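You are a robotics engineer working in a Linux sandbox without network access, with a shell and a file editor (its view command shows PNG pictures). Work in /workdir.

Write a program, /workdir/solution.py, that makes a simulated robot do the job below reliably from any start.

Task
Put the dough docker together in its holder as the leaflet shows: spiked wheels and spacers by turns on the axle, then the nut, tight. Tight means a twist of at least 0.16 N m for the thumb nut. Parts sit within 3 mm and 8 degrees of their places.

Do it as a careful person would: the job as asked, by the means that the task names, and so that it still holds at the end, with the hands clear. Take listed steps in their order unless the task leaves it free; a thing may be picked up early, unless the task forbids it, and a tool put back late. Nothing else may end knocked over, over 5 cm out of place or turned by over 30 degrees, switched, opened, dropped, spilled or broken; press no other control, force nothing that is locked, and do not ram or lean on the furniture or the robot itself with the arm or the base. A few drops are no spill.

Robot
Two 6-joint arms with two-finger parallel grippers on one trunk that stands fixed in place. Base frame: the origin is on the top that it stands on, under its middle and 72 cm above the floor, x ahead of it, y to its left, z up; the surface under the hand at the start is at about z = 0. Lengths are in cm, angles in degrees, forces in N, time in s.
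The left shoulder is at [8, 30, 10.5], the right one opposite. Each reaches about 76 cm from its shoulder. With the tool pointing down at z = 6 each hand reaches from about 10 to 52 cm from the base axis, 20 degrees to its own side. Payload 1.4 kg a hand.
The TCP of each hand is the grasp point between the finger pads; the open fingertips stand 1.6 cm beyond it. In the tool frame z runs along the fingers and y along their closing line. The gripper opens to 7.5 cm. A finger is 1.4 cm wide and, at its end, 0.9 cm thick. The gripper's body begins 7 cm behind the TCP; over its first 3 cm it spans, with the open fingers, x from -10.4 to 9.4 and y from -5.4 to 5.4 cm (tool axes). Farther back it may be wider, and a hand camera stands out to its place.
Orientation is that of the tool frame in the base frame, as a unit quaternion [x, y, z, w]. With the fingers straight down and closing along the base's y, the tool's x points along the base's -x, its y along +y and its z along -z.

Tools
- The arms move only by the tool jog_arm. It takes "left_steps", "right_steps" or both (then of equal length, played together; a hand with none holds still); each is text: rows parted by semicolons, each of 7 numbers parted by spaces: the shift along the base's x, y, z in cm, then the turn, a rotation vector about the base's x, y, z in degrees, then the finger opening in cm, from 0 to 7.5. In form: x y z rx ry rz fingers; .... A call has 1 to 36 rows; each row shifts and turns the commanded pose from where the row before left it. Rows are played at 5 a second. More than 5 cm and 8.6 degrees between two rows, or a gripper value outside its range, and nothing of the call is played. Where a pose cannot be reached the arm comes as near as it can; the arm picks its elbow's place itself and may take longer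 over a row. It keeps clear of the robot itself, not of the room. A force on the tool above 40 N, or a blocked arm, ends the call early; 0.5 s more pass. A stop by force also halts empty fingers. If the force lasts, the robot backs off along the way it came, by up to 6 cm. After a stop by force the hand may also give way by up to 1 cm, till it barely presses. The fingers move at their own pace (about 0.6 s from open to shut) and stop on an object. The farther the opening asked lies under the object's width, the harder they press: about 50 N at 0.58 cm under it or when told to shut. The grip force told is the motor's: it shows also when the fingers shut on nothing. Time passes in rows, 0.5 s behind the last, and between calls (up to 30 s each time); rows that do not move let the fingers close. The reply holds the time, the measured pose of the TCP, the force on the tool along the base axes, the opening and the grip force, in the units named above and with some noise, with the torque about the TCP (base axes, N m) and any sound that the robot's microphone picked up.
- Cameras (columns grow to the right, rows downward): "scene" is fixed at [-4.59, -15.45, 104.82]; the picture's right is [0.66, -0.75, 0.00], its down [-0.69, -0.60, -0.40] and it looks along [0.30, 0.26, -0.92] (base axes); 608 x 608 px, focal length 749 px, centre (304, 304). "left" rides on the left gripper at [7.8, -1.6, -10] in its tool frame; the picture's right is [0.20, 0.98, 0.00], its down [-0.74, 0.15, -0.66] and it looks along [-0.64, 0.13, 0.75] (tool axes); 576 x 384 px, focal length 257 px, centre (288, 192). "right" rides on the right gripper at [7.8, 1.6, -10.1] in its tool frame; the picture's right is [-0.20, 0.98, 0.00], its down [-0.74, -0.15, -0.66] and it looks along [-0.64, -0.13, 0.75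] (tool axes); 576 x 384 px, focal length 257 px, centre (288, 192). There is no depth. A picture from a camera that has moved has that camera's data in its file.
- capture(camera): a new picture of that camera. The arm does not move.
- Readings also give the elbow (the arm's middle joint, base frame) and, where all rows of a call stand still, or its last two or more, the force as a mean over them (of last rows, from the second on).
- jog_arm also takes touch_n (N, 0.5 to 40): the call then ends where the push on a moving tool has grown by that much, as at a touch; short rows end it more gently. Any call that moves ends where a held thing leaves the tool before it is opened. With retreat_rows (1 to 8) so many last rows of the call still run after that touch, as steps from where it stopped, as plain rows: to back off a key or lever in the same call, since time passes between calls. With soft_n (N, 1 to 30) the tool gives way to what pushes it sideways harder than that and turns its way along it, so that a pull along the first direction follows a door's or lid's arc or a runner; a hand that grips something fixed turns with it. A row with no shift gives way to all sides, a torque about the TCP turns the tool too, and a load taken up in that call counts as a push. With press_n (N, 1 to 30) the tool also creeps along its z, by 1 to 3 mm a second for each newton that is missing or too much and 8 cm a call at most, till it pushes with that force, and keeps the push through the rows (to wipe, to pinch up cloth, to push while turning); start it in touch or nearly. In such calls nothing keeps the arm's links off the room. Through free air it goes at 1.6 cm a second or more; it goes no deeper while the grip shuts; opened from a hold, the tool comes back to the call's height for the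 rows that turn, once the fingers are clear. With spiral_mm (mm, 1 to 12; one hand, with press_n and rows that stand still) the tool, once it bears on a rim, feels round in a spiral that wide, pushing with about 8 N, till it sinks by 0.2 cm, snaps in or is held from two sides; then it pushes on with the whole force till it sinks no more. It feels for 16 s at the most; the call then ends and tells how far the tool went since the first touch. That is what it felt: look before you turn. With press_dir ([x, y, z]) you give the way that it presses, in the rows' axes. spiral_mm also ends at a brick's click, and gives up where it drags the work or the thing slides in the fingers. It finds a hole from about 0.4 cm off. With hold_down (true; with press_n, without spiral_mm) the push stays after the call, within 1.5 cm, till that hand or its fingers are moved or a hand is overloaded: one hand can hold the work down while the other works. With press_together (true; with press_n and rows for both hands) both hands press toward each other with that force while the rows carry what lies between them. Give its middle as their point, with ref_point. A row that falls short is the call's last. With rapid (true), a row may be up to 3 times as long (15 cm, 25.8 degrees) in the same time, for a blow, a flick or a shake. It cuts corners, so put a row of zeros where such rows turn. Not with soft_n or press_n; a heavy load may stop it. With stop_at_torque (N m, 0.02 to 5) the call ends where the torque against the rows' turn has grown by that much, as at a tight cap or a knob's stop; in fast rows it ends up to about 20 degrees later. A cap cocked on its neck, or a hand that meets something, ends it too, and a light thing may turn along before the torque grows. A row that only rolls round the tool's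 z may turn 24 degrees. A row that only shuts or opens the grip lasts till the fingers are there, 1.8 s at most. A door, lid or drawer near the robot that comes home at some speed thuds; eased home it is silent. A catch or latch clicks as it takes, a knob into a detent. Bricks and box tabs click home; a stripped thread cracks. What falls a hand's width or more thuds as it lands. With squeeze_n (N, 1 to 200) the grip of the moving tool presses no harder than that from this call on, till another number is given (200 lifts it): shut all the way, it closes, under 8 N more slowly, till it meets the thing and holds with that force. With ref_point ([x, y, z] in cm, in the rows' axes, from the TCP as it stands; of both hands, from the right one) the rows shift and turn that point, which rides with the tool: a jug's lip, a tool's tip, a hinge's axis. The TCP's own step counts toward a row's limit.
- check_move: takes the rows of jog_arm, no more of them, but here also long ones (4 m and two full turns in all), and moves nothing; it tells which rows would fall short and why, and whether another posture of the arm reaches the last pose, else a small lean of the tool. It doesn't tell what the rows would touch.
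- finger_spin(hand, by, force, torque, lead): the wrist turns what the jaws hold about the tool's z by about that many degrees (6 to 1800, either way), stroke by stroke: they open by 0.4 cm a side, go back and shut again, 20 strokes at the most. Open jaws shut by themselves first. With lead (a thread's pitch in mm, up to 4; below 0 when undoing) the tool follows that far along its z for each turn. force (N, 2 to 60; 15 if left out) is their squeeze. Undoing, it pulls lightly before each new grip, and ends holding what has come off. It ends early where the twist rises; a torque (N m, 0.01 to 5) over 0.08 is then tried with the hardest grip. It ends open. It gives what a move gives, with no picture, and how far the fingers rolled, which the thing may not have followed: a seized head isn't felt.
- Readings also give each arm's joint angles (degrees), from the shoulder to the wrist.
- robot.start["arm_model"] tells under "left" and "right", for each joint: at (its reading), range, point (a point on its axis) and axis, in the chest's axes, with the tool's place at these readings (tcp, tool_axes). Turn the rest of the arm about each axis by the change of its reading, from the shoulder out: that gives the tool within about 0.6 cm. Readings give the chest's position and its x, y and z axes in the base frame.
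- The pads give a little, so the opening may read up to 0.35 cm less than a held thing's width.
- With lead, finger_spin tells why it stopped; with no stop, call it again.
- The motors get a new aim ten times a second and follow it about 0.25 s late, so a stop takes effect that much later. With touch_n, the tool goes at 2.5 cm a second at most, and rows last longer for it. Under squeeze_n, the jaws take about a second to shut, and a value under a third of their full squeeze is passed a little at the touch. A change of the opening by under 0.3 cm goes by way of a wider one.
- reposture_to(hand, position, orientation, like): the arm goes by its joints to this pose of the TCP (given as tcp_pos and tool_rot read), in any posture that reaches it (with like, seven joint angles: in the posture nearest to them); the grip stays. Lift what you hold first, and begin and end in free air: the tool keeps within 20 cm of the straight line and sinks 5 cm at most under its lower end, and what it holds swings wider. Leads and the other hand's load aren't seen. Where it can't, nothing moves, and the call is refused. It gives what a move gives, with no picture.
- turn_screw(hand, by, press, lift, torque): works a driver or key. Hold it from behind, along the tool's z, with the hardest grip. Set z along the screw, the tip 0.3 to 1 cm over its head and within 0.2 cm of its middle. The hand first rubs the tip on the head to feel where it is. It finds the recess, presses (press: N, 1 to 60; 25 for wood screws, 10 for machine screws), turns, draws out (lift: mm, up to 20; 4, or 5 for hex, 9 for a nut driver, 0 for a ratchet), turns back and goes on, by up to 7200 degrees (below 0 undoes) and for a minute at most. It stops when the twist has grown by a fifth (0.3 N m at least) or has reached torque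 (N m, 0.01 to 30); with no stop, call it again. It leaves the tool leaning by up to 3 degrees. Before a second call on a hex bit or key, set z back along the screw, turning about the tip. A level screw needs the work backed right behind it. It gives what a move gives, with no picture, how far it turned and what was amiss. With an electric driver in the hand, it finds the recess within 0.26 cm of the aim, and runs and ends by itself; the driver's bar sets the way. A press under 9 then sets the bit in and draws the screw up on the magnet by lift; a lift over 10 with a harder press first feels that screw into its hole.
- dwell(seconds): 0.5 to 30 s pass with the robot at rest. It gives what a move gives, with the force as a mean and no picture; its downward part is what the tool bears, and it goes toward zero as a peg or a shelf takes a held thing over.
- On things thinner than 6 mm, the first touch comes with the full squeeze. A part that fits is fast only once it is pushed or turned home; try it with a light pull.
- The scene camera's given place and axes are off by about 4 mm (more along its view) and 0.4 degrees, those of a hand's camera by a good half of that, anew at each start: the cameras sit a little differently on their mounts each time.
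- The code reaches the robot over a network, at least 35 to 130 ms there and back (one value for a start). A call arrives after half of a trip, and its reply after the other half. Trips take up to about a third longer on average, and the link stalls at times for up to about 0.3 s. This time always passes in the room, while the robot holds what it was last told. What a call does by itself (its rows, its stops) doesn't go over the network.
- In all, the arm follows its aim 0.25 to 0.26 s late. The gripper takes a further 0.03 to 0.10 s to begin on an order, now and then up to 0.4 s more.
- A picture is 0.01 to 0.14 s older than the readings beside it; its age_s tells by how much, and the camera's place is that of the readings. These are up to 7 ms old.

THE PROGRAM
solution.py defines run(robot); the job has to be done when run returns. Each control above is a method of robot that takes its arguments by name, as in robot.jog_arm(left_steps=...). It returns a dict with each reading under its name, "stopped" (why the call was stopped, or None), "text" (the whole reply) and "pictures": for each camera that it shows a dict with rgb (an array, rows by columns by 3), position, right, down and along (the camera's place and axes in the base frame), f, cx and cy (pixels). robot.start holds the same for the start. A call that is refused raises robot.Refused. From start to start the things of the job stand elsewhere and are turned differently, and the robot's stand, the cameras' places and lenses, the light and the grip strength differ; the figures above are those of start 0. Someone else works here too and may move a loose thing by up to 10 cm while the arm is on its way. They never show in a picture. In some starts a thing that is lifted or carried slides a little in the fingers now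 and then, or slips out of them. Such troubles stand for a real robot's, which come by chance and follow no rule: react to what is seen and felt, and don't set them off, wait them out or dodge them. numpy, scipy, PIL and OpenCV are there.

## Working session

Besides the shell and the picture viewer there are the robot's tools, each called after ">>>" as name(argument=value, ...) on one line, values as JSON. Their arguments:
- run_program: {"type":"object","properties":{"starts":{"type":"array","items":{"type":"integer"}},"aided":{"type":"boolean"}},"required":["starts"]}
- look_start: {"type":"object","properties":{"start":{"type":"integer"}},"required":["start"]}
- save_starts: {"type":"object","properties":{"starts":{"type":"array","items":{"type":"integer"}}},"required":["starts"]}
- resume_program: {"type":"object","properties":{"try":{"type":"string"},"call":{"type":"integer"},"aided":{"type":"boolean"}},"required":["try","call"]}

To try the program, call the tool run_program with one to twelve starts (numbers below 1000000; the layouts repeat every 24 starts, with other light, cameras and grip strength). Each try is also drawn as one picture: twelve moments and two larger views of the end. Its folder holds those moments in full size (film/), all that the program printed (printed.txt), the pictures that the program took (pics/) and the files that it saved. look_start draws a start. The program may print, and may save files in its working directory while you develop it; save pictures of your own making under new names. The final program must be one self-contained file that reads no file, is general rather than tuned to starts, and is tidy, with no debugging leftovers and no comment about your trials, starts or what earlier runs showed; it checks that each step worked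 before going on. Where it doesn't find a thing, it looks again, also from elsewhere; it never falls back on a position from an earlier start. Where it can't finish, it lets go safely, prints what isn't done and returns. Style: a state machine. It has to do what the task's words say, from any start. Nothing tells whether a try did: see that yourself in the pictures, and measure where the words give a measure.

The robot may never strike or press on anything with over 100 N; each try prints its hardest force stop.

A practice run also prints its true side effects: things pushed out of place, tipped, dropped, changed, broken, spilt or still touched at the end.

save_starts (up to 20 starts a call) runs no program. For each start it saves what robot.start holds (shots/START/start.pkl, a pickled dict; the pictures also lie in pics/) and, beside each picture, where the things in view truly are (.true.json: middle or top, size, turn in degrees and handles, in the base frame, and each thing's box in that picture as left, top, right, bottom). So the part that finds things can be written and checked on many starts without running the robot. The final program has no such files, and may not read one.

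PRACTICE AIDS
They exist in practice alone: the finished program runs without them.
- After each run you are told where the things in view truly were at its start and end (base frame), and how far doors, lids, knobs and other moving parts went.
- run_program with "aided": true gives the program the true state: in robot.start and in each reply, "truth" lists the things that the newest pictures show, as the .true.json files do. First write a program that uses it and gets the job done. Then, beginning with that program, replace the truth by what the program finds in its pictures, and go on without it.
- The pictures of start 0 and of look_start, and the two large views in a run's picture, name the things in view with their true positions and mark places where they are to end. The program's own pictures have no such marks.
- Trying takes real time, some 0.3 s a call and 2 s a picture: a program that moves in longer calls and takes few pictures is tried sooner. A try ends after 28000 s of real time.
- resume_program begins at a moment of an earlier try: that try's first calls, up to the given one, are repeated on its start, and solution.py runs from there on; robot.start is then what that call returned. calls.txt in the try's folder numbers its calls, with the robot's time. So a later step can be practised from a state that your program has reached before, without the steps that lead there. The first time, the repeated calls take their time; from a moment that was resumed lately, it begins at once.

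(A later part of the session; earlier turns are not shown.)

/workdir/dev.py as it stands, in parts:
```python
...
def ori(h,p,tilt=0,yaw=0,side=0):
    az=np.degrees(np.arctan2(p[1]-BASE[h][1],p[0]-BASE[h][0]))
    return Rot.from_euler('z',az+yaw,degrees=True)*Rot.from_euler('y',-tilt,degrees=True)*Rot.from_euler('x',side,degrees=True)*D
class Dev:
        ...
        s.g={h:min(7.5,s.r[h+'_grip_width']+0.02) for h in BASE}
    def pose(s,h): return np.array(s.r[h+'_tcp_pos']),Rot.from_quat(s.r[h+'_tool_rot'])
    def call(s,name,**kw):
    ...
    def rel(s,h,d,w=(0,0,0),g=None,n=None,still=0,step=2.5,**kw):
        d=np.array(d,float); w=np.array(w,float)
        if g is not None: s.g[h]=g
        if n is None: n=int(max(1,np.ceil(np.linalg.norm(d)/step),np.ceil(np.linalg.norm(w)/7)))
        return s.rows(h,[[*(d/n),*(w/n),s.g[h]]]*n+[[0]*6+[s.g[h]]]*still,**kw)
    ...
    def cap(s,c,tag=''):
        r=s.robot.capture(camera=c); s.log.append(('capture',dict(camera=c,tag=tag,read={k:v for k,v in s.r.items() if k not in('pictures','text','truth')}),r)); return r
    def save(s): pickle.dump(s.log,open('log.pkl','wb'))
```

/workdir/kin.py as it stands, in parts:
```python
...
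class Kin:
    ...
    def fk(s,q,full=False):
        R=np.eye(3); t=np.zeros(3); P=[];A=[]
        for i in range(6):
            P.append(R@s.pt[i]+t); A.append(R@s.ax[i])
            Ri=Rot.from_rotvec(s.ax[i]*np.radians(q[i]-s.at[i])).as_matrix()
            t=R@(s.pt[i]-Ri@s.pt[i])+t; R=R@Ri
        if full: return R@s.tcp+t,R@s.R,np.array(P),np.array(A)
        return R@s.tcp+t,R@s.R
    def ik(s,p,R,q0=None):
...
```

```bash
cd /workdir; cat > vt.py <<'EOF'
import numpy as np, pickle, json, cv2
from scipy.spatial.transform import Rotation as Rot
from scipy.optimize import least_squares
np.set_printoptions(precision=2,suppress=True,linewidth=200)
def camR(p): return np.array([p['right'],p['down'],p['along']]).T
def proj(p,X,R=None,t=None):
    R=camR(p) if R is None else R; t=p['position'] if t is None else t
    c=(np.asarray(X,float)-t)@R
    return c[...,:2]/c[...,2:]*p['f']+[p['cx'],p['cy']]
def caps(run):
    L=pickle.load(open(f'runs/{run}/log.pkl','rb'))
    return [(e[1],e[2]['pictures'][e[1]['camera']]) for e in L if e[0]=='capture']
def truth(s):
    th={}
    for c in ['scene','left','right']:
        for t in json.load(open(f'shots/{s}/pics/000_{c}.true.json'))['things']: th[(t['name'],tuple(t['centre'][:2]))]=t
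    return list(th.values())
def sheet(ims,cols,fn,gain=1.0):
    h=max(i.shape[0] for i in ims); w=max(i.shape[1] for i in ims)
    rows=(len(ims)+cols-1)//cols
    S=np.zeros((rows*h,cols*w,3),np.uint8)
    for k,i in enumerate(ims): S[k//cols*h:k//cols*h+i.shape[0],k%cols*w:k%cols*w+i.shape[1]]=np.clip(i*gain,0,255)
    cv2.imwrite(fn,S[...,::-1])
EOF
python3 -c "
from vt import *
C=caps('004_start0'); T=truth(0)
ims=[]
for k in [0,1,2,3,9,15,17,18,26]:
    m,p=C[k]; im=p['rgb'].copy()
    for t in T:
        if t['name'] in('spiked wheel','spacer','thumb nut'):
            u=proj(p,[*t['centre'][:2],t['foot_top_z'][1]]); cv2.circle(im,tuple(int(round(x)) for x in np.clip(u,-999,999)),2,(255,0,0),-1)
    u=proj(p,[23.3,2,15.4]); cv2.circle(im,tuple(int(round(x)) for x in np.clip(u,-999,999)),2,(0,255,0),-1)
    cv2.putText(im,str(k),(5,20),0,.7,(255,255,0),2)
    ims.append(im)
sheet(ims,3,'v/a.png',1.4)
"
```

```text
(no output)
```

View /workdir/v/a.png

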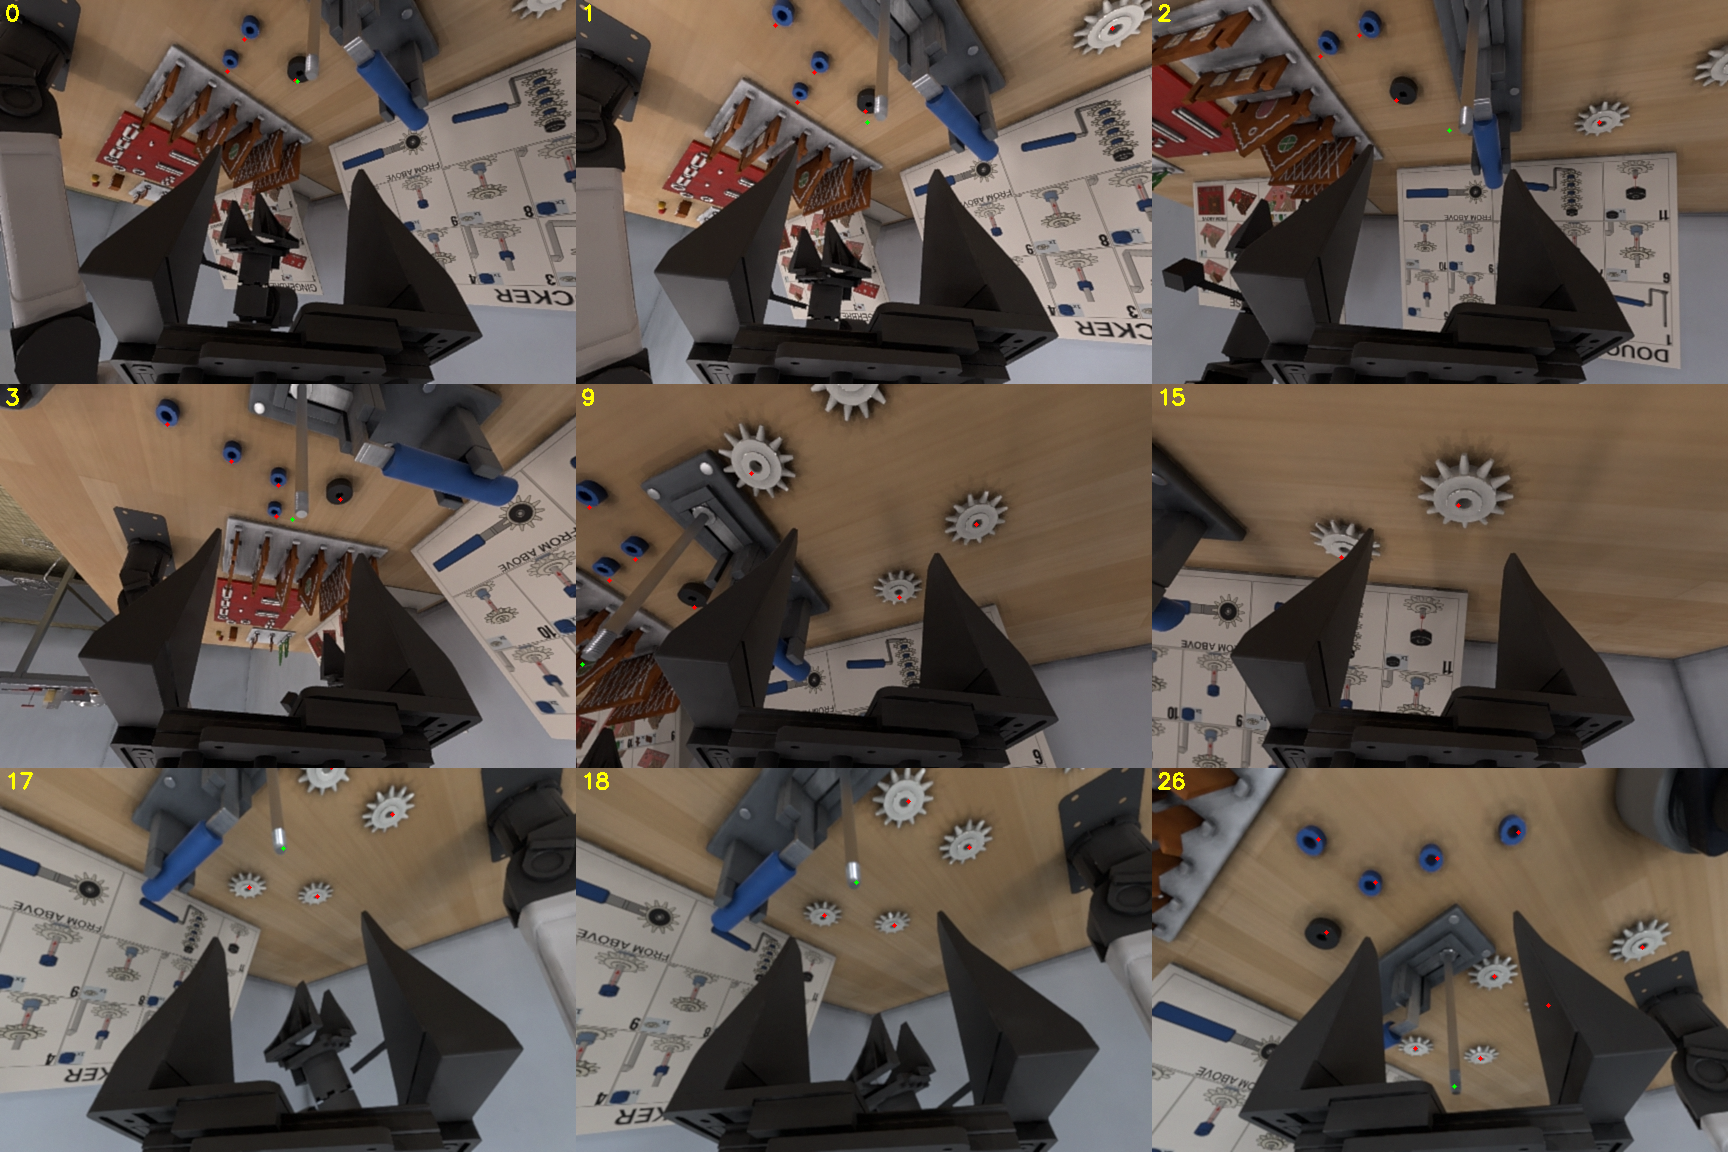

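```bash
cd /workdir; python3 -c "
from vt import *
C=caps('004_start0')
def crop(k,x,y,r=60,s=5):
    im=C[k][1]['rgb']; im=cv2.copyMakeBorder(im,r,r,r,r,0)
    return cv2.resize(im[y:y+2*r,x:x+2*r],None,fx=300/r,fy=300/r,interpolation=cv2.INTER_CUBIC)
from PIL import Image
a=np.array(Image.open('runs/003_start0/pics/011_left.png').convert('RGB'))
C.append((0,{'rgb':a}))
sheet([crop(15,312,108),crop(29,300,100),crop(1,302,95,30),crop(18,277,100,30),crop(-1,298,230,30),crop(-1,170,152,30)],3,'v/a.png',1.5)
"
```

```text
(no output)
```

View /workdir/v/a.png

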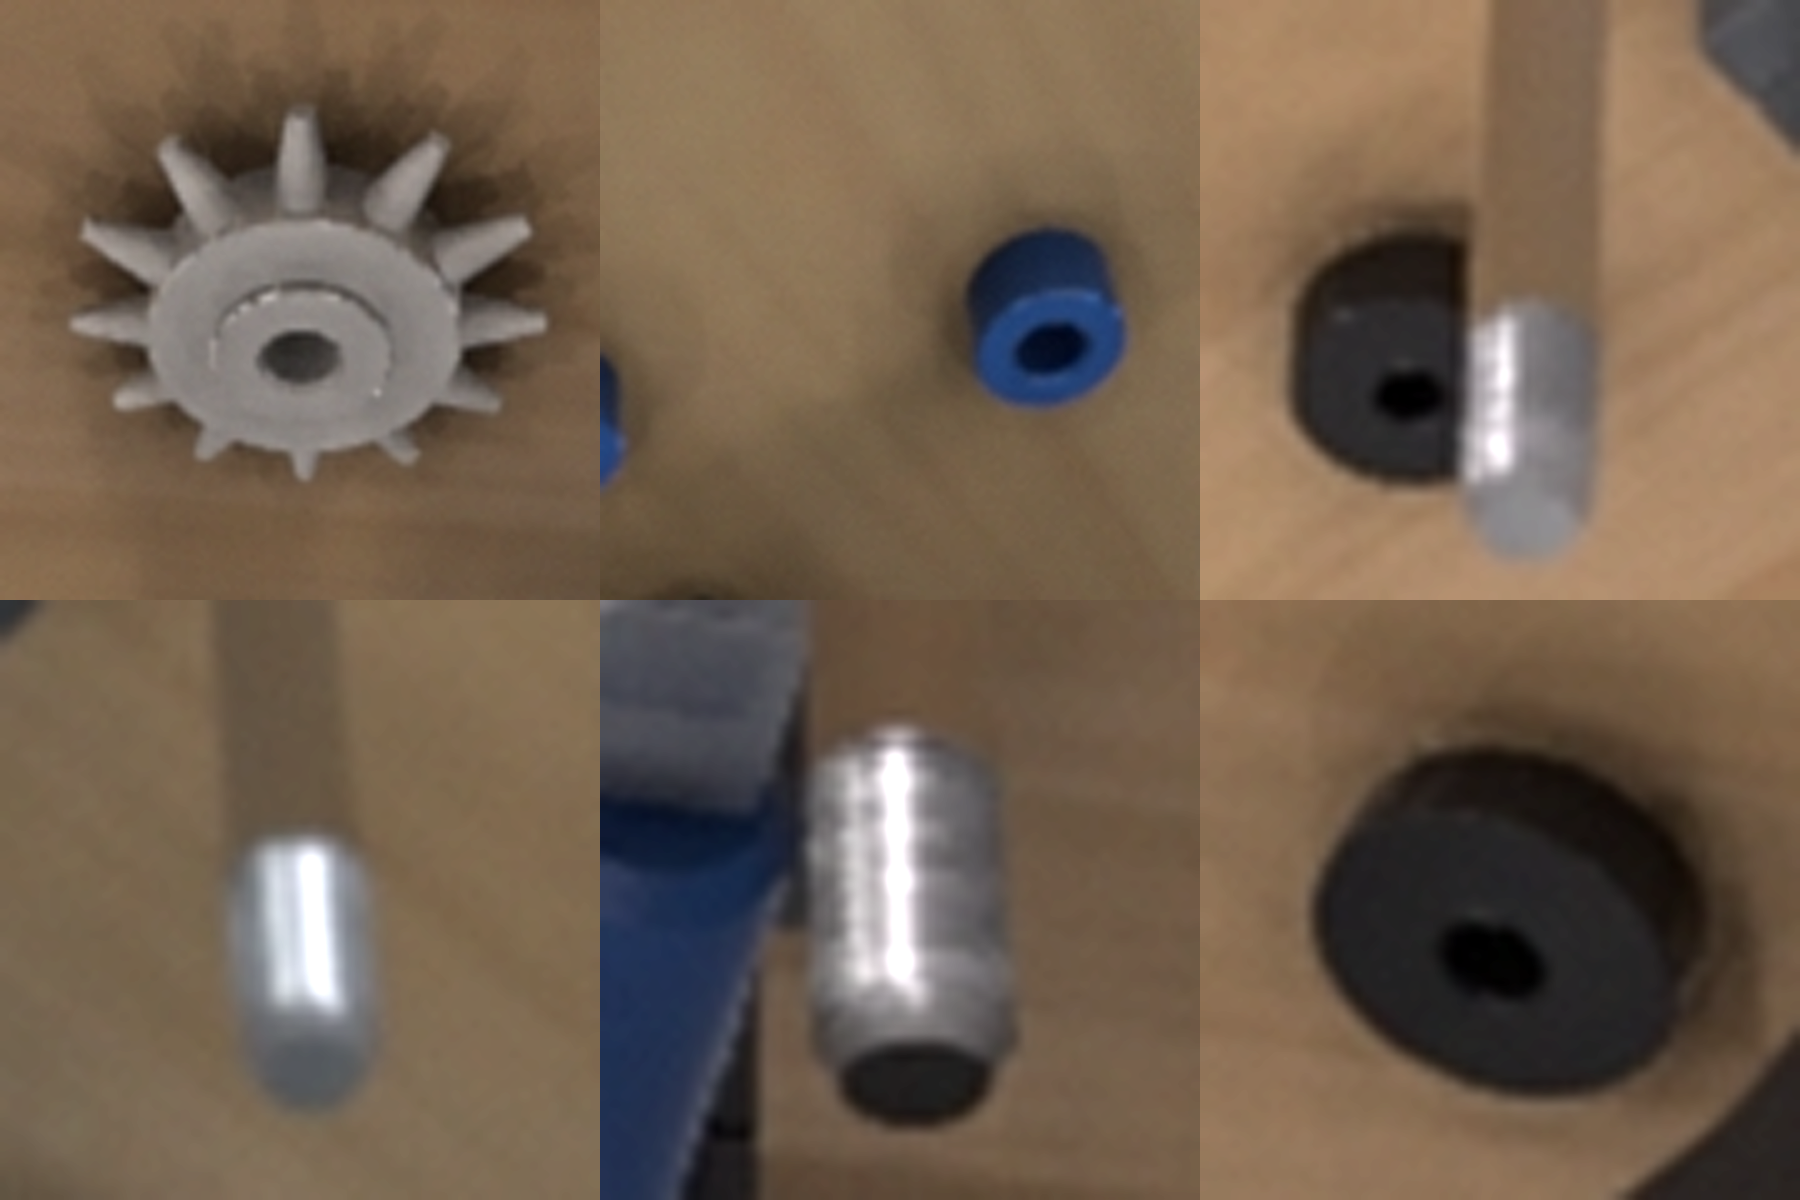

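```bash
cd /workdir; cat > sfm.py <<'EOF'
from vt import *
import sys
from scipy.sparse import lil_matrix
def part_obs(p,T,R=None,t=None):
    """hole centres of parts near predicted places"""
    im=p['rgb'].astype(np.float32); out=[]
    g=cv2.GaussianBlur(im.sum(2)/3,(0,0),0.7)
    r,gg,b=[cv2.GaussianBlur(im[...,i],(0,0),.8) for i in range(3)]
    masks={'spacer':(b>1.35*r+4)&(b>1.15*gg),'spiked wheel':(b>0.8*r)&(g>70)&(b<1.1*r)}
    for j,th in enumerate(T):
        if th['name'] not in masks: continue
        X=np.array([*th['centre'][:2],th['foot_top_z'][1]]); z=((X-p['position'])@camR(p))[2]
        if z<5: continue
        u=proj(p,X,R,t); s=p['f']/z
        if not(8<u[0]<im.shape[1]-8 and 8<u[1]<im.shape[0]-8): continue
        n,lab,st,ce=cv2.connectedComponentsWithStats(masks[th['name']].astype(np.uint8))
        d=np.linalg.norm(ce-u,axis=1)+1e3*(st[:,4]<0.25*(th['size'][0]*s)**2*0.4)+1e3*(st[:,4]>2*(th['size'][0]*s)**2); d[0]=1e9
        k=d.argmin()
        if d[k]>22: continue
        x,y,w,h,a=st[k]
        if x==0 or y==0 or x+w>=im.shape[1] or y+h>=im.shape[0]: continue
        # dark spot
        ch=b if th['name']=='spacer' else g
        sg=max(1,0.3*s); dog=cv2.GaussianBlur(ch,(0,0),sg)-cv2.GaussianBlur(ch,(0,0),sg*1.8)
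        c0=ce[k]+(proj(p,X,R,t)-proj(p,X-[0,0,.6],R,t))
        yy,xx=np.mgrid[:im.shape[0],:im.shape[1]]
        m=np.hypot(xx-c0[0],yy-c0[1])<0.35*s+1
        dd=np.where(m,dog,1e9); iy,ix=np.unravel_index(dd.argmin(),dd.shape)
        if np.hypot(ix-c0[0],iy-c0[1])>0.35*s: continue
        f=lambda a,b,c:0.5*(a-c)/(a-2*b+c)
        out.append((j,X,np.array([ix+f(*dog[iy,ix-1:ix+2]),iy+f(*dog[iy-1:iy+2,ix])])+0.5))
    return out
def solve(C,T):
    sift=cv2.SIFT_create(1500,contrastThreshold=0.015)
    F=[]
    for m,p in C:
        g=cv2.cvtColor(p['rgb'],cv2.COLOR_RGB2GRAY); mask=(cv2.erode(cv2.GaussianBlur(p['rgb'].max(2),(0,0),3),np.ones((5,5)))>55).astype(np.uint8)
        k,d=sift.detectAndCompute(np.clip(g*1.5,0,255).astype(np.uint8),mask); F.append((np.array([x.pt for x in k])+0.25,d))
    par={}
    def find(a):
        while par.setdefault(a,a)!=a: a=par[a]
        return a
    bf=cv2.BFMatcher()
    ray=lambda p,u:(lambda v:v/np.linalg.norm(v,axis=1)[:,None])(np.c_[(u-[p['cx'],p['cy']])/p['f'],np.ones(len(u))]@camR(p).T)
    for i in range(len(C)):
        for j in range(i):
            mm=[a for a,b in bf.knnMatch(F[i][1],F[j][1],2) if a.distance<0.7*b.distance]
            if len(mm)<12: continue
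            ui=F[i][0][[a.queryIdx for a in mm]]; uj=F[j][0][[a.trainIdx for a in mm]]
            ri,rj=ray(C[i][1],ui),ray(C[j][1],uj); bl=C[j][1]['position']-C[i][1]['position']
            n=np.cross(ri,rj); ok=(np.abs(n@bl)/np.linalg.norm(bl)<0.1)&(np.linalg.norm(ui-uj,axis=1)>2)
            if ok.sum()<12: continue
            ni=(ui-[C[i][1]['cx'],C[i][1]['cy']])/C[i][1]['f'];nj=(uj-[C[j][1]['cx'],C[j][1]['cy']])/C[j][1]['f']
            E,inl=cv2.findEssentialMat(ni[ok],nj[ok],np.eye(3),cv2.RANSAC,0.999,0.7/257)
            if inl is None or inl.sum()<10: continue
            for a in np.array(mm)[ok][inl.ravel()>0]: par[find((i,a.queryIdx))]=find((j,a.trainIdx))
    tr={}
    for a in list(par): tr.setdefault(find(a),[]).append(a)
    tracks=[t for t in tr.values() if len(t)>=3 and len(set(a[0] for a in t))==len(t)]
    X=[];obs=[]
    for t in tracks:
        A=np.zeros((3,3));b=np.zeros(3)
        for i,k in t:
            r=ray(C[i][1],F[i][0][[k]])[0]; M=np.eye(3)-np.outer(r,r); A+=M; b+=M@C[i][1]['position']
        if np.linalg.eigvalsh(A)[0]<0.01: continue
        x=np.linalg.solve(A,b)
        if any(((x-C[i][1]['position'])@camR(C[i][1]))[2]<12 for i,k in t): continue
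        for i,k in t: obs.append((i,len(X),*F[i][0][k]))
        X.append(x)
    nfree=len(X); 
    idx={}
    for i,(m,p) in enumerate(C):
        for j,x,u in part_obs(p,T):
            if j not in idx: idx[j]=len(X); X.append(x)
            obs.append((i,idx[j],*u))
    X=np.array(X); obs=np.array(obs); ci=obs[:,0].astype(int); pi=obs[:,1].astype(int); n=len(C)
    R0=np.array([camR(p) for m,p in C]); t0=np.array([p['position'] for m,p in C]); f=np.array([p['f'] for m,p in C]); cc=np.array([[p['cx'],p['cy']] for m,p in C])
    def unpack(v):
        c=v[:6*n].reshape(n,6); return Rot.from_rotvec(c[:,:3]/30).as_matrix()@R0,t0+c[:,3:],X+v[6*n:].reshape(-1,3)
    def res(v):
        R,t,P=unpack(v); c=np.einsum('ni,nij->nj',P[pi]-t[ci],R[ci]); e=c[:,:2]/c[:,2:]*f[ci,None]+cc[ci]-obs[:,2:]
        return np.r_[e.ravel(),v[:6*n]*0.03,v[6*n+3*nfree:]*12]
    v=np.zeros(6*n+X.size)
    from scipy.sparse import coo_matrix,diags
    from scipy.sparse.linalg import spsolve
    for it in range(40):
        r=res(v); m=len(obs); rows=[];cols=[];vals=[]
        for k in range(9):
            dv=np.zeros_like(v)
            if k<6: dv[k:6*n:6]=1e-5; col=6*ci+k
            else: dv[6*n+k-6::3]=1e-5; col=6*n+3*pi+k-6
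            dr=(res(v+dv)-r)[:2*m]/1e-5
            rows.append(np.arange(2*m)); cols.append(np.repeat(col,2)); vals.append(dr)
        rows+= [2*m+np.arange(6*n),2*m+6*n+np.arange(X.size-3*nfree)]; cols+=[np.arange(6*n),6*n+3*nfree+np.arange(X.size-3*nfree)]; vals+=[np.full(6*n,.03),np.full(X.size-3*nfree,12.)]
        J=coo_matrix((np.concatenate(vals),(np.concatenate(rows),np.concatenate(cols)))).tocsr()
        e=np.linalg.norm(r[:2*m].reshape(-1,2),axis=1); sc=max(0.5,8*0.8**it)
        w=np.r_[np.repeat(1/(1+(e/sc)**2),2),np.ones(len(r)-2*m)]
        H=J.T@diags(w)@J+diags(np.full(len(v),1e-4)); v-=spsolve(H.tocsc(),J.T@(w*r))
    R,t,P=unpack(v)
    print('pts',len(X),'obs',len(obs),'med',np.median(e),'anchors med',np.median(e[pi>=nfree]),(pi>=nfree).sum())
    return R,t,P,[( (e[ci==i]<1).sum(),((ci==i)&(pi>=nfree)&(e<1.5)).sum()) for i in range(n)]
if __name__=='__main__':
    run=sys.argv[1]; s=int(run.split('start')[1])
    C=caps(run); T=truth(s%24); R,t,P,cnt=solve(C,T)
    pickle.dump((R,t,P,cnt),open(f'runs/{run}/sfm.pkl','wb'))
    for i,(m,p) in enumerate(C):
        h=m['camera']; dR=R[i]@camR(p).T
        if h=='scene': print(i,h,Rot.from_matrix(dR).as_rotvec(degrees=True),t[i]-p['position']); continue
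        tcp=np.array(m['read'][h+'_tcp_pos']); Rt=Rot.from_quat(m['read'][h+'_tool_rot']).as_matrix()
        w=Rot.from_matrix(dR).as_rotvec(degrees=True); dt=t[i]+dR@(tcp-p['position'])-tcp
        print(i,h[0],'%3d %d'%cnt[i],'w',w,'dt',dt,'| tool',Rt.T@w,Rt.T@dt)
EOF
time python3 sfm.py 004_start0
```

```text
pts 628 obs 3336 med 0.24801462385755232 anchors med 0.18509419104572666 102
0 l 134 2 w [-0.88 -1.35  2.16] dt [-0.9  -0.65  0.25] | tool [-1.55 -1.44 -1.67] [-0.19 -1.1  -0.2 ]
1 l 120 2 w [-0.82 -1.52  2.15] dt [-0.86 -0.59  0.23] | tool [-1.57 -1.48 -1.72] [-0.13 -1.04 -0.21]
2 l  98 3 w [-1.14 -1.21  2.42] dt [-0.59 -0.8   0.36] | tool [-0.42 -1.66 -2.38] [ 0.01 -0.99 -0.37]
3 l  57 4 w [-0.41 -1.66  2.27] dt [-0.81 -0.36  0.12] | tool [-2.29 -0.45 -1.61] [-0.35 -0.82 -0.02]
4 l 129 2 w [-1.26 -1.38  2.33] dt [-0.83 -0.64  0.17] | tool [-1.33 -1.44 -2.25] [-0.17 -1.01 -0.28]
5 l  87 2 w [-0.45 -1.57  2.25] dt [-0.82 -0.57  0.17] | tool [-1.8  -1.46 -1.53] [-0.11 -1.01  0.01]
6 l 100 1 w [-0.79 -1.31  2.48] dt [-0.8  -0.52  0.14] | tool [-1.61 -1.4  -1.99] [-0.06 -0.96 -0.11]
7 l 120 3 w [-0.52 -1.71  2.15] dt [-0.7  -0.69  0.23] | tool [-1.33 -1.61 -1.85] [-0.01 -0.98 -0.23]
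8 l 113 7 w [-0.78 -1.99  2.46] dt [-0.69 -0.54  0.17] | tool [-1.51 -1.83 -2.23] [-0.03 -0.88 -0.17]
9 l  23 5 w [-0.17 -2.47  2.05] dt [-0.46 -0.49  0.11] | tool [-1.28 -2.1  -2.07] [ 0.1  -0.66 -0.11]
10 l  46 1 w [ 0.4  -2.64  2.05] dt [-0.27 -0.62  0.14] | tool [-0.18 -2.64 -2.08] [ 0.32 -0.6  -0.14]
11 l  56 4 w [-0.04 -2.32  2.29] dt [-0.48 -0.08  0.24] | tool [-2.55 -0.73 -1.9 ] [ 0.02 -0.49 -0.24]
12 l  13 3 w [-0.75 -1.94  2.36] dt [-0.47 -0.39  0.28] | tool [-1.33 -1.96 -2.07] [ 0.01 -0.61 -0.3 ]
13 l  54 0 w [-0.67  1.89  0.78] dt [ 0.14 -0.01  1.42] | tool [ 1.07  1.58 -1.  ] [-0.41  0.04 -1.37]
14 l  38 4 w [ 0.33 -2.25  2.53] dt [-0.47  0.15  0.36] | tool [-2.65 -0.13 -2.13] [ 0.19 -0.42 -0.4 ]
15 l  72 1 w [-0.14 -2.11  2.05] dt [-0.36 -0.34  0.39] | tool [-0.98 -2.13 -1.78] [ 0.14 -0.43 -0.45]
16 l 111 0 w [ 0.1  -2.34  2.25] dt [-0.38 -0.42  0.37] | tool [-0.88 -2.32 -2.08] [ 0.23 -0.44 -0.46]
17 r 176 3 w [ 0.64  0.29 -0.6 ] dt [-0.23  0.21 -0.61] | tool [-0.24 -0.42  0.79] [0.2  0.31 0.58]
18 r 158 3 w [ 0.76  0.4  -0.73] dt [-0.19  0.17 -0.58] | tool [-0.41 -0.48  0.93] [0.14 0.25 0.56]
19 r  68 5 w [ 0.51  0.36 -0.41] dt [-0.44  0.25 -0.57] | tool [-0.16 -0.53  0.51] [-0.02  0.43  0.63]
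20 r  96 2 w [ 0.7   0.43 -0.42] dt [-0.18  0.15 -0.66] | tool [-0.55 -0.01  0.74] [0.35 0.22 0.56]
21 r 111 3 w [ 0.59  0.27 -0.36] dt [-0.39  0.31 -0.54] | tool [-0.32 -0.47  0.48] [0.16 0.4  0.59]
22 r 174 3 w [ 0.74  0.48 -0.46] dt [-0.22  0.17 -0.67] | tool [-0.51 -0.3   0.8 ] [0.24 0.37 0.58]
23 r 166 2 w [ 0.78  0.18 -0.02] dt [-0.32  0.14 -0.65] | tool [-0.5  -0.56  0.31] [0.37 0.35 0.53]
24 r  90 2 w [ 0.96  0.03 -0.35] dt [-0.18  0.27 -0.57] | tool [-0.53 -0.66  0.57] [0.14 0.32 0.56]
25 r  97 6 w [ 0.8   0.44 -0.69] dt [-0.22  0.2  -0.58] | tool [-0.57 -0.47  0.87] [0.09 0.29 0.58]
26 r  59 8 w [ 0.72  0.33 -1.06] dt [-0.2   0.19 -0.61] | tool [-0.59 -0.5   1.07] [-0.07  0.26  0.61]
27 r   7 5 w [ 0.5   0.14 -1.29] dt [-0.33  0.11 -0.7 ] | tool [-0.09 -0.51  1.29] [-0.21  0.3   0.69]
28 r  34 5 w [ 0.58  0.53 -0.62] dt [-0.3   0.14 -0.6 ] | tool [-0.64  0.19  0.74] [0.3  0.27 0.55]
29 r  48 4 w [ 0.58  0.45 -0.68] dt [-0.16  0.11 -0.56] | tool [-0.35 -0.4   0.85] [0.14 0.19 0.54]
30 r 103 6 w [ 0.56  0.37 -0.7 ] dt [-0.3   0.19 -0.62] | tool [-0.24 -0.41  0.84] [0.14 0.35 0.61]
real	1m5.009s
user	1m10.622s
sys	0m2.275s
```

```bash
cd /workdir; cat > errfit.py <<'EOF'
from vt import *
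from kin import Kin
import sys
run=sys.argv[1]
L=pickle.load(open(f'runs/{run}/log.pkl','rb')); st=L[0][1]
C=caps(run); R,t,P,cnt=pickle.load(open(f'runs/{run}/sfm.pkl','rb'))
def grav(P,A,tcp):
    # rough link masses at points
    ms=[(1,1.5,(P[1]+P[2])/2),(2,1.0,(P[2]+P[3])/2),(3,.45,(P[3]+P[4])/2),(4,.4,P[5]),(5,.7,P[5]*.6+tcp*.4)]
    return np.array([sum(A[j]@np.cross((c-P[j])/100,[0,0,-9.8*m]) for k,m,c in ms if k>=j) for j in range(6)])
for h in ['left','right']:
    K=Kin(st['arm_model'][h]); rows=[];Y=[];ids=[]
    for i,(m,p) in enumerate(C):
        if m['camera']!=h or cnt[i][1]<1 or cnt[i][0]<20: continue
        rd=m['read']; q=np.array(rd[h+'_joint angles'])[K.idx]; pp,RR,Pj,A=K.fk(q,True)
        tcp=np.array(rd[h+'_tcp_pos']); Rt=Rot.from_quat(rd[h+'_tool_rot']).as_matrix()
        dR=R[i]@camR(p).T; w=Rot.from_matrix(dR).as_rotvec(degrees=True); dt=t[i]+dR@(tcp-p['position'])-tcp
        J=np.vstack([np.radians(np.cross(A,pp-Pj).T),A.T]); g=grav(Pj,A,pp)
        M=np.zeros((6,6)); M[:3,:3]=Rt; M[3:,3:]=Rt
        rows.append(np.hstack([J,J*g,M,np.eye(6)])); Y.append(np.r_[dt,w]); ids.append(i)
        if len(ids)<3: print('fk err',pp-tcp,'grav',g, 'cam in tool',Rt.T@(p['position']-tcp))
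    A=np.array(rows); Y=np.array(Y); W=np.array([10,10,10,4,4,4.])
    for name,sig in [('offsets',[2]*6+[1e-4]*6+[.2]*3+[.2]*3+[1e-4]*6),('off+flex',[2]*6+[.5]*6+[.2]*3+[.2]*3+[1e-4]*6),('off+flex+tool',[2]*6+[.5]*6+[1]*3+[3]*3+[1e-4]*6),('all',[2]*6+[.5]*6+[1]*3+[3]*3+[1]*6)]:
        B=np.vstack([(A*W[:,None]).reshape(-1,24),np.diag(1/np.array(sig))]); y=np.r_[(Y*W).ravel(),np.zeros(24)]
        x=np.linalg.lstsq(B,y,rcond=None)[0]; r=A@x-Y
        print(h,name,'rms',np.sqrt((r**2).mean(0)),'\n    ',x[:6],x[6:12],x[12:18],x[18:])
EOF
python3 errfit.py 004_start0
```

```text
fk err [ 0.03 -0.01 -0.02] grav [ 0.    5.78  5.44  0.69 -0.    0.  ] cam in tool [ 7.79 -1.63 -9.96]
fk err [ 0.01 -0.01 -0.02] grav [ 0.    6.05  5.44  0.57 -0.01  0.  ] cam in tool [ 7.79 -1.62 -9.93]
left offsets rms [0.1  0.2  0.11 0.35 0.27 0.2 ] 
     [ 1.14 -0.85  1.03 -1.9   1.38  3.05] [0. 0. 0. 0. 0. 0.] [ 0.31 -0.41 -0.28 -0.37  0.02 -0.  ] [-0.  0.  0.  0. -0.  0.]
left off+flex rms [0.09 0.2  0.08 0.32 0.24 0.2 ] 
     [ 1.14 -2.15  0.39 -2.04  1.37  3.06] [-0.    0.17  0.19 -0.16  0.09  0.01] [ 0.25 -0.4  -0.3  -0.38  0.13 -0.  ] [-0. -0.  0.  0. -0.  0.]
left off+flex+tool rms [0.09 0.2  0.08 0.31 0.23 0.19] 
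     [ 1.04 -2.17  0.61 -2.4   1.16  0.86] [-0.    0.17  0.21 -0.21  0.03  0.  ] [ 0.26 -0.57 -0.44 -0.59  0.23 -2.1 ] [-0.  0.  0.  0. -0.  0.]
left all rms [0.06 0.05 0.08 0.11 0.14 0.15] 
     [ 0.19  0.22 -0.58 -1.86  0.65  0.7 ] [0.   0.04 0.06 0.36 0.2  0.01] [ 0.3  -0.42  0.22 -0.15  0.22 -1.51] [-0.82  0.18  0.55  0.23 -0.81  0.15]
fk err [-0.02  0.02  0.02] grav [ 0.    6.78  5.44  0.72 -0.01  0.  ] cam in tool [  7.78   1.57 -10.08]
fk err [ 0.02 -0.01  0.02] grav [ 0.    7.42  5.42  0.58 -0.    0.  ] cam in tool [  7.78   1.58 -10.07]
right offsets rms [0.09 0.08 0.05 0.09 0.15 0.19] 
     [ 0.13 -0.3   0.93 -0.93 -0.54  0.84] [-0.  0.  0.  0. -0.  0.] [ 0.12  0.02  0.33  0.13 -0.11  0.01] [-0. -0. -0.  0. -0. -0.]
right off+flex rms [0.08 0.06 0.04 0.09 0.18 0.19] 
     [ 0.14 -0.52  0.07 -1.12 -0.57  0.85] [ 0.    0.02  0.18  0.3  -0.08  0.01] [ 0.09  0.01  0.35  0.17 -0.08  0.01] [-0. -0. -0.  0. -0. -0.]
right off+flex+tool rms [0.07 0.05 0.04 0.1  0.17 0.19] 
     [ 0.13 -0.4  -0.47 -0.53 -0.78  0.3 ] [0.   0.01 0.15 0.38 0.03 0.01] [ 0.15 -0.01  0.6   0.38 -0.13  0.54] [-0. -0. -0.  0. -0. -0.]
right all rms [0.06 0.05 0.03 0.07 0.09 0.16] 
     [ 0.13 -0.23 -0.56  0.16 -1.23  0.15] [-0.    0.02  0.08  0.13 -0.04  0.01] [-0.05 -0.05  0.26  0.07  0.06  0.3 ] [ 0.05 -0.05 -0.5   0.12 -0.74 -0.64]
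```

```bash
cd /workdir; cat >> errfit.py <<'EOF'
    pickle.dump(x,open(f'runs/{run}/err_{h}.pkl','wb'))
EOF
python3 errfit.py 004_start0 >/dev/null
cat >> dev.py <<'EOF'

def grav(P,A,tcp):
    ms=[(1,1.5,(P[1]+P[2])/2),(2,1.0,(P[2]+P[3])/2),(3,.45,(P[3]+P[4])/2),(4,.4,P[5]),(5,.7,P[5]*.6+tcp*.4)]
    return np.array([sum(A[j]@np.cross((c-P[j])/100,[0,0,-9.8*m]) for k,m,c in ms if k>=j) for j in range(6)])
class Cal:
    def __init__(s,st,h,run='004_start0'):
        s.K=Kin(st['arm_model'][h]); s.x=pickle.load(open(f'/workdir/runs/{run}/err_{h}.pkl','rb')); s.h=h
    def twist(s,q):
        pp,RR,Pj,A=s.K.fk(q,True)
        J=np.vstack([np.radians(np.cross(A,pp-Pj).T),A.T]); M=np.zeros((6,6)); M[:3,:3]=RR; M[3:,3:]=RR
        return np.hstack([J,J*grav(Pj,A,pp),M,np.eye(6)])@s.x
    def true(s,rd):
        t=s.twist(np.array(rd[s.h+'_joint angles'])[s.K.idx])
        return np.array(rd[s.h+'_tcp_pos'])+t[:3],Rot.from_rotvec(t[3:],degrees=True)*Rot.from_quat(rd[s.h+'_tool_rot'])
    def read(s,p,R,q0=None):
        pr,Rr=np.array(p,float),R
        for _ in range(3):
            q0,e,m=s.K.ik(pr,Rr.as_matrix(),q0); t=s.twist(q0)
            pr=p-t[:3]; Rr=Rot.from_rotvec(-t[3:],degrees=True)*R
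        return pr,Rr,q0,m
EOF
cat > solution.py <<'EOF'
import sys; sys.path.insert(0,'/workdir')
from dev import *
def run(robot):
    sys.stdout=open('out.txt','w')
    d=Dev(robot)
    def go(h,p,t=20,y=0,s=0,**k): return d.go(h,p,ori(h,p,t,y,s),**k)
    go('left',[38,28,22],25); go('right',[38,-28,22],30)
    go('right',[33,-12,27],50,25)
    for g in (7.5,3.0):
        for t,y,z in [(25,-60,23),(25,-30,23),(25,0,23),(25,30,23),(25,60,23),(60,0,28),(60,40,28),(60,70,28)] :
            go('left',[38,14,z],t,y,g=g,still=2); d.cap('right')
        d.cap('scene')
        go('left',[38,14,23],25,0)
    go('left',[38,28,22],25,g=7.5)
    go('right',[38,-28,22],30)
    rng=np.random.default_rng(0)
    p=np.array([23.3,2,22]); go('left',p,20)
    K=Kin(robot.start['arm_model']['left'])
    c=np.zeros(6)
    d.log.append(('mark',{},{}))
    for k in range(200):
        s=rng.choice([0.3,0.6,1.0])
        dq=rng.normal(size=6)*s*(rng.random(6)<0.8)-0.25*c; c+=dq
        q=np.array(d.r['left_joint angles'])[K.idx]
        p0,R0=K.fk(q); p1,R1=K.fk(q+dq)
        d.rel('left',p1-p0,Rot.from_matrix(R1@R0.T).as_rotvec(degrees=True))
    d.save(); sys.stdout.flush()
EOF
```

```text
(no output)
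```

>>> run_program(starts=[0])

```text
start 0: the program ran to its end; ended at 217 s after 242 calls; force stops 0; side effects: none; picture: runs/005_start0/film.png
truly, at the start (base frame, cm): spiked wheel middle [6.8, 14.6, 0.7], turned 77.0 degrees; spacer middle [18.0, -6.4, 0.6], turned 61.0 degrees; spiked wheel middle [18.6, 17.7, 0.7], turned 120.0 degrees; spacer middle [11.9, -4.0, 0.6], turned -147.0 degrees; spiked wheel middle [21.3, 8.5, 0.7], turned -12.0 degrees; spacer middle [23.5, -8.1, 0.6], turned 54.0 degrees; spiked wheel middle [33.3, 24.3, 0.7], turned -145.0 degrees; spacer middle [24.3, -13.3, 0.6], turned -151.0 degrees; spiked wheel middle [39.6, 14.8, 0.7], turned 154.0 degrees; thumb nut middle [31.0, -7.7, 0.9], turned -56.0 degrees; roof panel middle [38.0, -25.0, 4.9], turned -90.0 degrees; roof panel middle [42.5, -25.0, 4.9], turned -90.0 degrees; window gable middle [33.5, -25.0, 5.7], turned -90.0 degrees; door gable middle [29.0, -25.0, 5.7], turned -90.0 degrees; large panel holder middle [31.3, -25.0, 1.0], turned -90.0 degrees; gingerbread wall middle [24.5, -25.0, 3.3], turned -90.0 degrees
truly, at the end (base frame, cm): spiked wheel middle [6.8, 14.6, 0.7], turned 77.0 degrees; spacer middle [18.0, -6.4, 0.6], turned 61.0 degrees; spiked wheel middle [18.6, 17.7, 0.7], turned 120.0 degrees; spacer middle [11.9, -4.0, 0.6], turned -147.0 degrees; spiked wheel middle [21.3, 8.5, 0.7], turned -12.0 degrees; spacer middle [23.5, -8.1, 0.6], turned 54.0 degrees; spiked wheel middle [33.3, 24.3, 0.7], turned -145.0 degrees; spacer middle [24.3, -13.3, 0.6], turned -151.0 degrees; spiked wheel middle [39.6, 14.8, 0.7], turned 154.0 degrees; thumb nut middle [31.0, -7.7, 0.9], turned -56.0 degrees; roof panel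 middle [38.0, -25.0, 4.9], turned -90.0 degrees; docker frame middle [31.7, 2.0, 8.3], turned 0.0 degrees; roof panel middle [42.5, -25.0, 4.9], turned -90.0 degrees; window gable middle [33.5, -25.0, 5.7], turned -90.0 degrees; door gable middle [29.0, -25.0, 5.7], turned -90.0 degrees; large panel holder middle [31.3, -25.0, 1.0], turned -90.0 degrees
```

```bash
cd /workdir; cat > carve.py <<'EOF'
from vt import *
from dev import Cal
L=pickle.load(open('runs/005_start0/log.pkl','rb')); st=L[0][1]
C=caps('005_start0'); cal={h:Cal(st,h) for h in('left','right')}
def truecam(m,p):
    h=m['camera']
    if h=='scene': return camR(p),p['position']
    rd=m['read']; pt,Rt=cal[h].true(rd); dR=(Rt*Rot.from_quat(rd[h+'_tool_rot']).inv()).as_matrix()
    return dR@camR(p),pt+dR@(p['position']-np.array(rd[h+'_tcp_pos']))
if __name__=='__main__':
  ims=[]
  for k in [0,2,4,5,7,9,11,14,16]:
    m,p=C[k]; R,t=truecam(m,p); pt,Rt=cal['left'].true(m['read']); im=np.clip(p['rgb']*1.6,0,255).astype(np.uint8)
    for a,c in zip(np.eye(3),[(255,0,0),(0,255,0),(0,0,255)]):
        u=proj(p,[pt,pt+2*Rt.apply(a)],R,t).round().astype(int); cv2.line(im,tuple(u[0]),tuple(u[1]),c,1)
    ims.append(im)
  sheet(ims,3,'v/a.png')
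EOF
python3 carve.py
```

```text
(no output)
```

View /workdir/v/a.png

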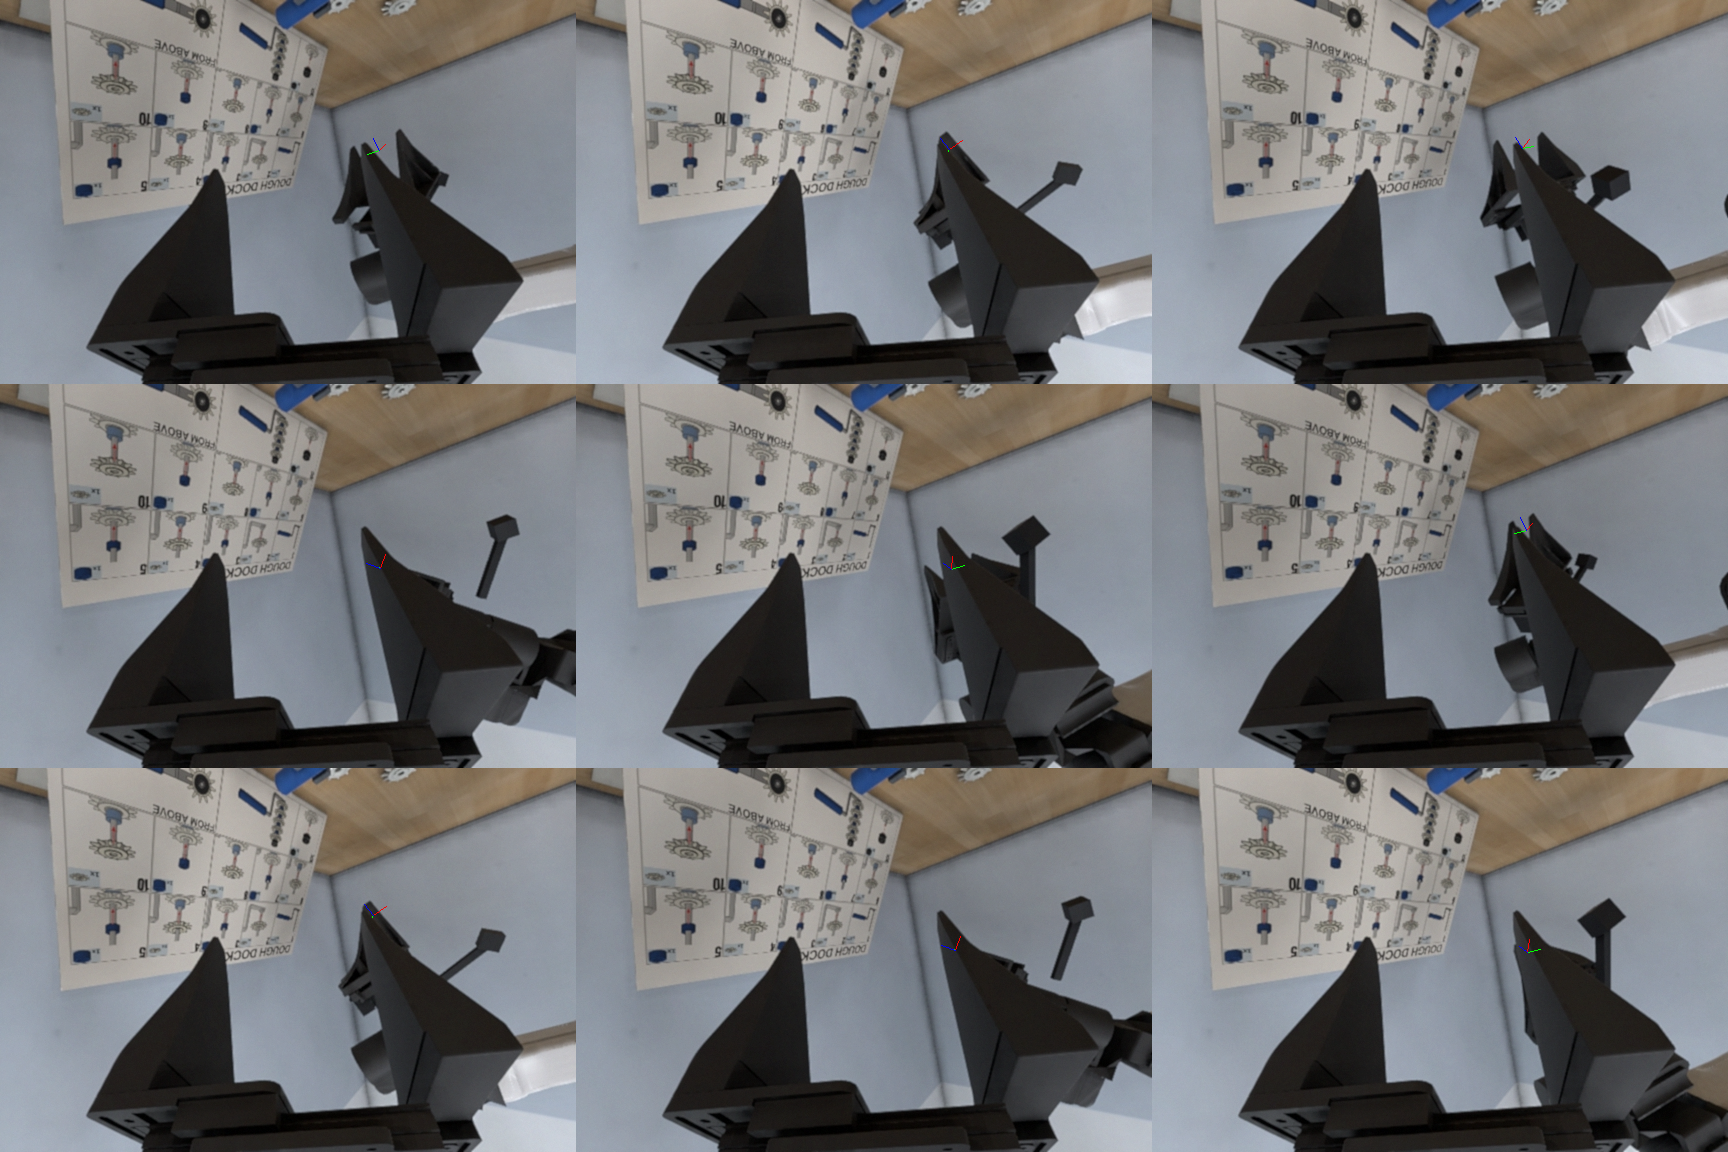

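```bash
cd /workdir; cat > solution.py <<'EOF'
import sys; sys.path.insert(0,'/workdir')
from dev import *
def run(robot):
    sys.stdout=open('out.txt','w')
    d=Dev(robot)
    def go(h,p,t=20,y=0,s=0,**k): return d.go(h,p,ori(h,p,t,y,s),**k)
    go('left',[38,28,22],25); go('right',[38,-28,22],30)
    go('right',[36,-10,30],62,12,g=0)
    for g in (7.5,3.0):
        for t,y,z in [(25,-60,23),(25,-30,23),(25,0,23),(25,30,23),(25,60,23),(25,100,20),(60,70,26),(60,30,26),(60,0,26)] :
            go('left',[36,12,z],t,y,g=g,still=2); d.cap('right')
        go('left',[36,12,23],25,0)
    d.save(); sys.stdout.flush()
EOF
cat > fric.py <<'EOF'
from vt import *
from kin import Kin
import matplotlib; matplotlib.use('Agg'); import matplotlib.pyplot as plt
EOF
python3 fric.py; python3 -c "import torch" ; python3 -c "import sklearn"; python3 -c "import numba"; which gcc
cat > fric.py <<'EOF'
from vt import *
from kin import Kin
L=pickle.load(open('runs/005_start0/log.pkl','rb')); st=L[0][1]; K=Kin(st['arm_model']['left'])
p=np.array(st['left_tcp_pos']); R=Rot.from_quat(st['left_tool_rot']); Cq=[];Q=[];on=False
qc=None
for e in L[1:]:
    if e[0]=='mark': on=True
    if e[0]!='jog_arm' or 'left_steps' not in e[1]: continue
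    for row in e[1]['left_steps'].split(';'):
        v=np.array(row.split(),float); p=p+v[:3]; R=Rot.from_rotvec(v[3:6],degrees=True)*R
    r=e[2]
    if 'out of reach' in r['text']: print('OOR')
    q0=np.array(r['left_joint angles'])[K.idx]
    qc=K.ik(p,R.as_matrix(),q0)[0]; q=K.ik(np.array(r['left_tcp_pos']),Rot.from_quat(r['left_tool_rot']).as_matrix(),q0)[0]
    if on: Cq.append(qc);Q.append(q)
    else: print(qc-q)
Cq=np.array(Cq);Q=np.array(Q); U=Cq-Q; print('u mean',U.mean(0),'sd',U.std(0))
pickle.dump((Cq,Q),open('fric.pkl','wb'))
S=np.full((800,1500,3),255,np.uint8)
for j in range(6):
    ox,oy=j%3*500+250,j//3*400+200
    cv2.line(S,(ox-240,oy),(ox+240,oy),(0,0,0));cv2.line(S,(ox,oy-190),(ox,oy+190),(0,0,0))
    for k in range(-2,3): cv2.line(S,(ox+k*100,oy-4),(ox+k*100,oy+4),(0,0,0)); cv2.line(S,(ox-4,oy+k*100),(ox+4,oy+k*100),(0,0,0))
    x=Cq[1:,j]-Q[:-1,j]-U[:,j].mean(); y=Q[1:,j]-Q[:-1,j]; u0=U[:-1,j]-U[:,j].mean()
    for a,b,c in zip(x,y,u0):
        if abs(a)<2.4: cv2.circle(S,(int(ox+100*a),int(oy-100*b)),3,(255,0,0) if c<-.15 else (0,0,255) if c>.15 else (0,160,0),-1)
cv2.imwrite('v/a.png',S)
EOF
python3 fric.py
```

```text
[ 0.12 -0.67  0.3  -0.6   0.38 -0.26]
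OOR
[ 1.69  4.11 -5.93  4.8  -2.09 -6.37]
[ 1.45  2.25 -4.14  2.46 -1.53 -4.92]
[ 1.16  1.24 -2.66  0.81 -2.2  -4.98]
[ 1.16  1.2  -1.36 -0.47 -2.08 -5.1 ]
OOR
[ 1.6   3.79 -5.65  3.51  0.14  0.75]
[ 2.12  1.71 -2.3   0.55  1.11 -0.2 ]
[ 1.96  3.71 -5.05  3.9   1.41  1.51]
OOR
[  1.75  17.05 -25.89  26.58   0.66  18.58]
[ 5.23  4.16 -6.16  4.17  8.86  7.41]
OOR
[ 3.57 -1.23  0.57 -2.81  3.57  0.94]
[ 4.68 -0.43 -1.52 -0.95  6.01  1.17]
[ 4.59  2.96 -6.12  3.44  6.14  1.08]
[  3.99   7.23 -11.09   8.5    4.53   1.32]
OOR
[  3.16  14.35 -23.04  18.24   3.19   7.86]
[ 6.97  3.89 -6.24  4.39 12.1   5.16]
[  3.7   11.31 -16.73  18.05   6.62  12.97]
OOR
[  1.45  24.59 -36.98  41.72  -1.69  31.4 ]
[  8.14   9.06 -14.05  10.99  16.3   13.28]
[ 9.54  4.64 -7.78  7.62 16.68 14.64]
[  7.95   9.82 -14.38   9.67  16.05  13.04]
u mean [  7.75   8.58 -13.18   8.87  16.18  13.23] sd [0.25 0.54 0.64 0.45 0.4  0.31]Traceback (most recent call last):
  File "/workdir/fric.py", line 3, in <module>
    import matplotlib; matplotlib.use('Agg'); import matplotlib.pyplot as plt
    ^^^^^^^^^^^^^^^^^
ModuleNotFoundError: No module named 'matplotlib'
Traceback (most recent call last):
  File "<string>", line 1, in <module>
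    import torch
ModuleNotFoundError: No module named 'torch'
Traceback (most recent call last):
  File "<string>", line 1, in <module>
    import sklearn
ModuleNotFoundError: No module named 'sklearn'
Traceback (most recent call last):
  File "<string>", line 1, in <module>
    import numba
ModuleNotFoundError: No module named 'numba'
which: no gcc in (/usr/local/sbin:/usr/local/bin:/usr/sbin:/usr/bin:/sbin:/bin)
```

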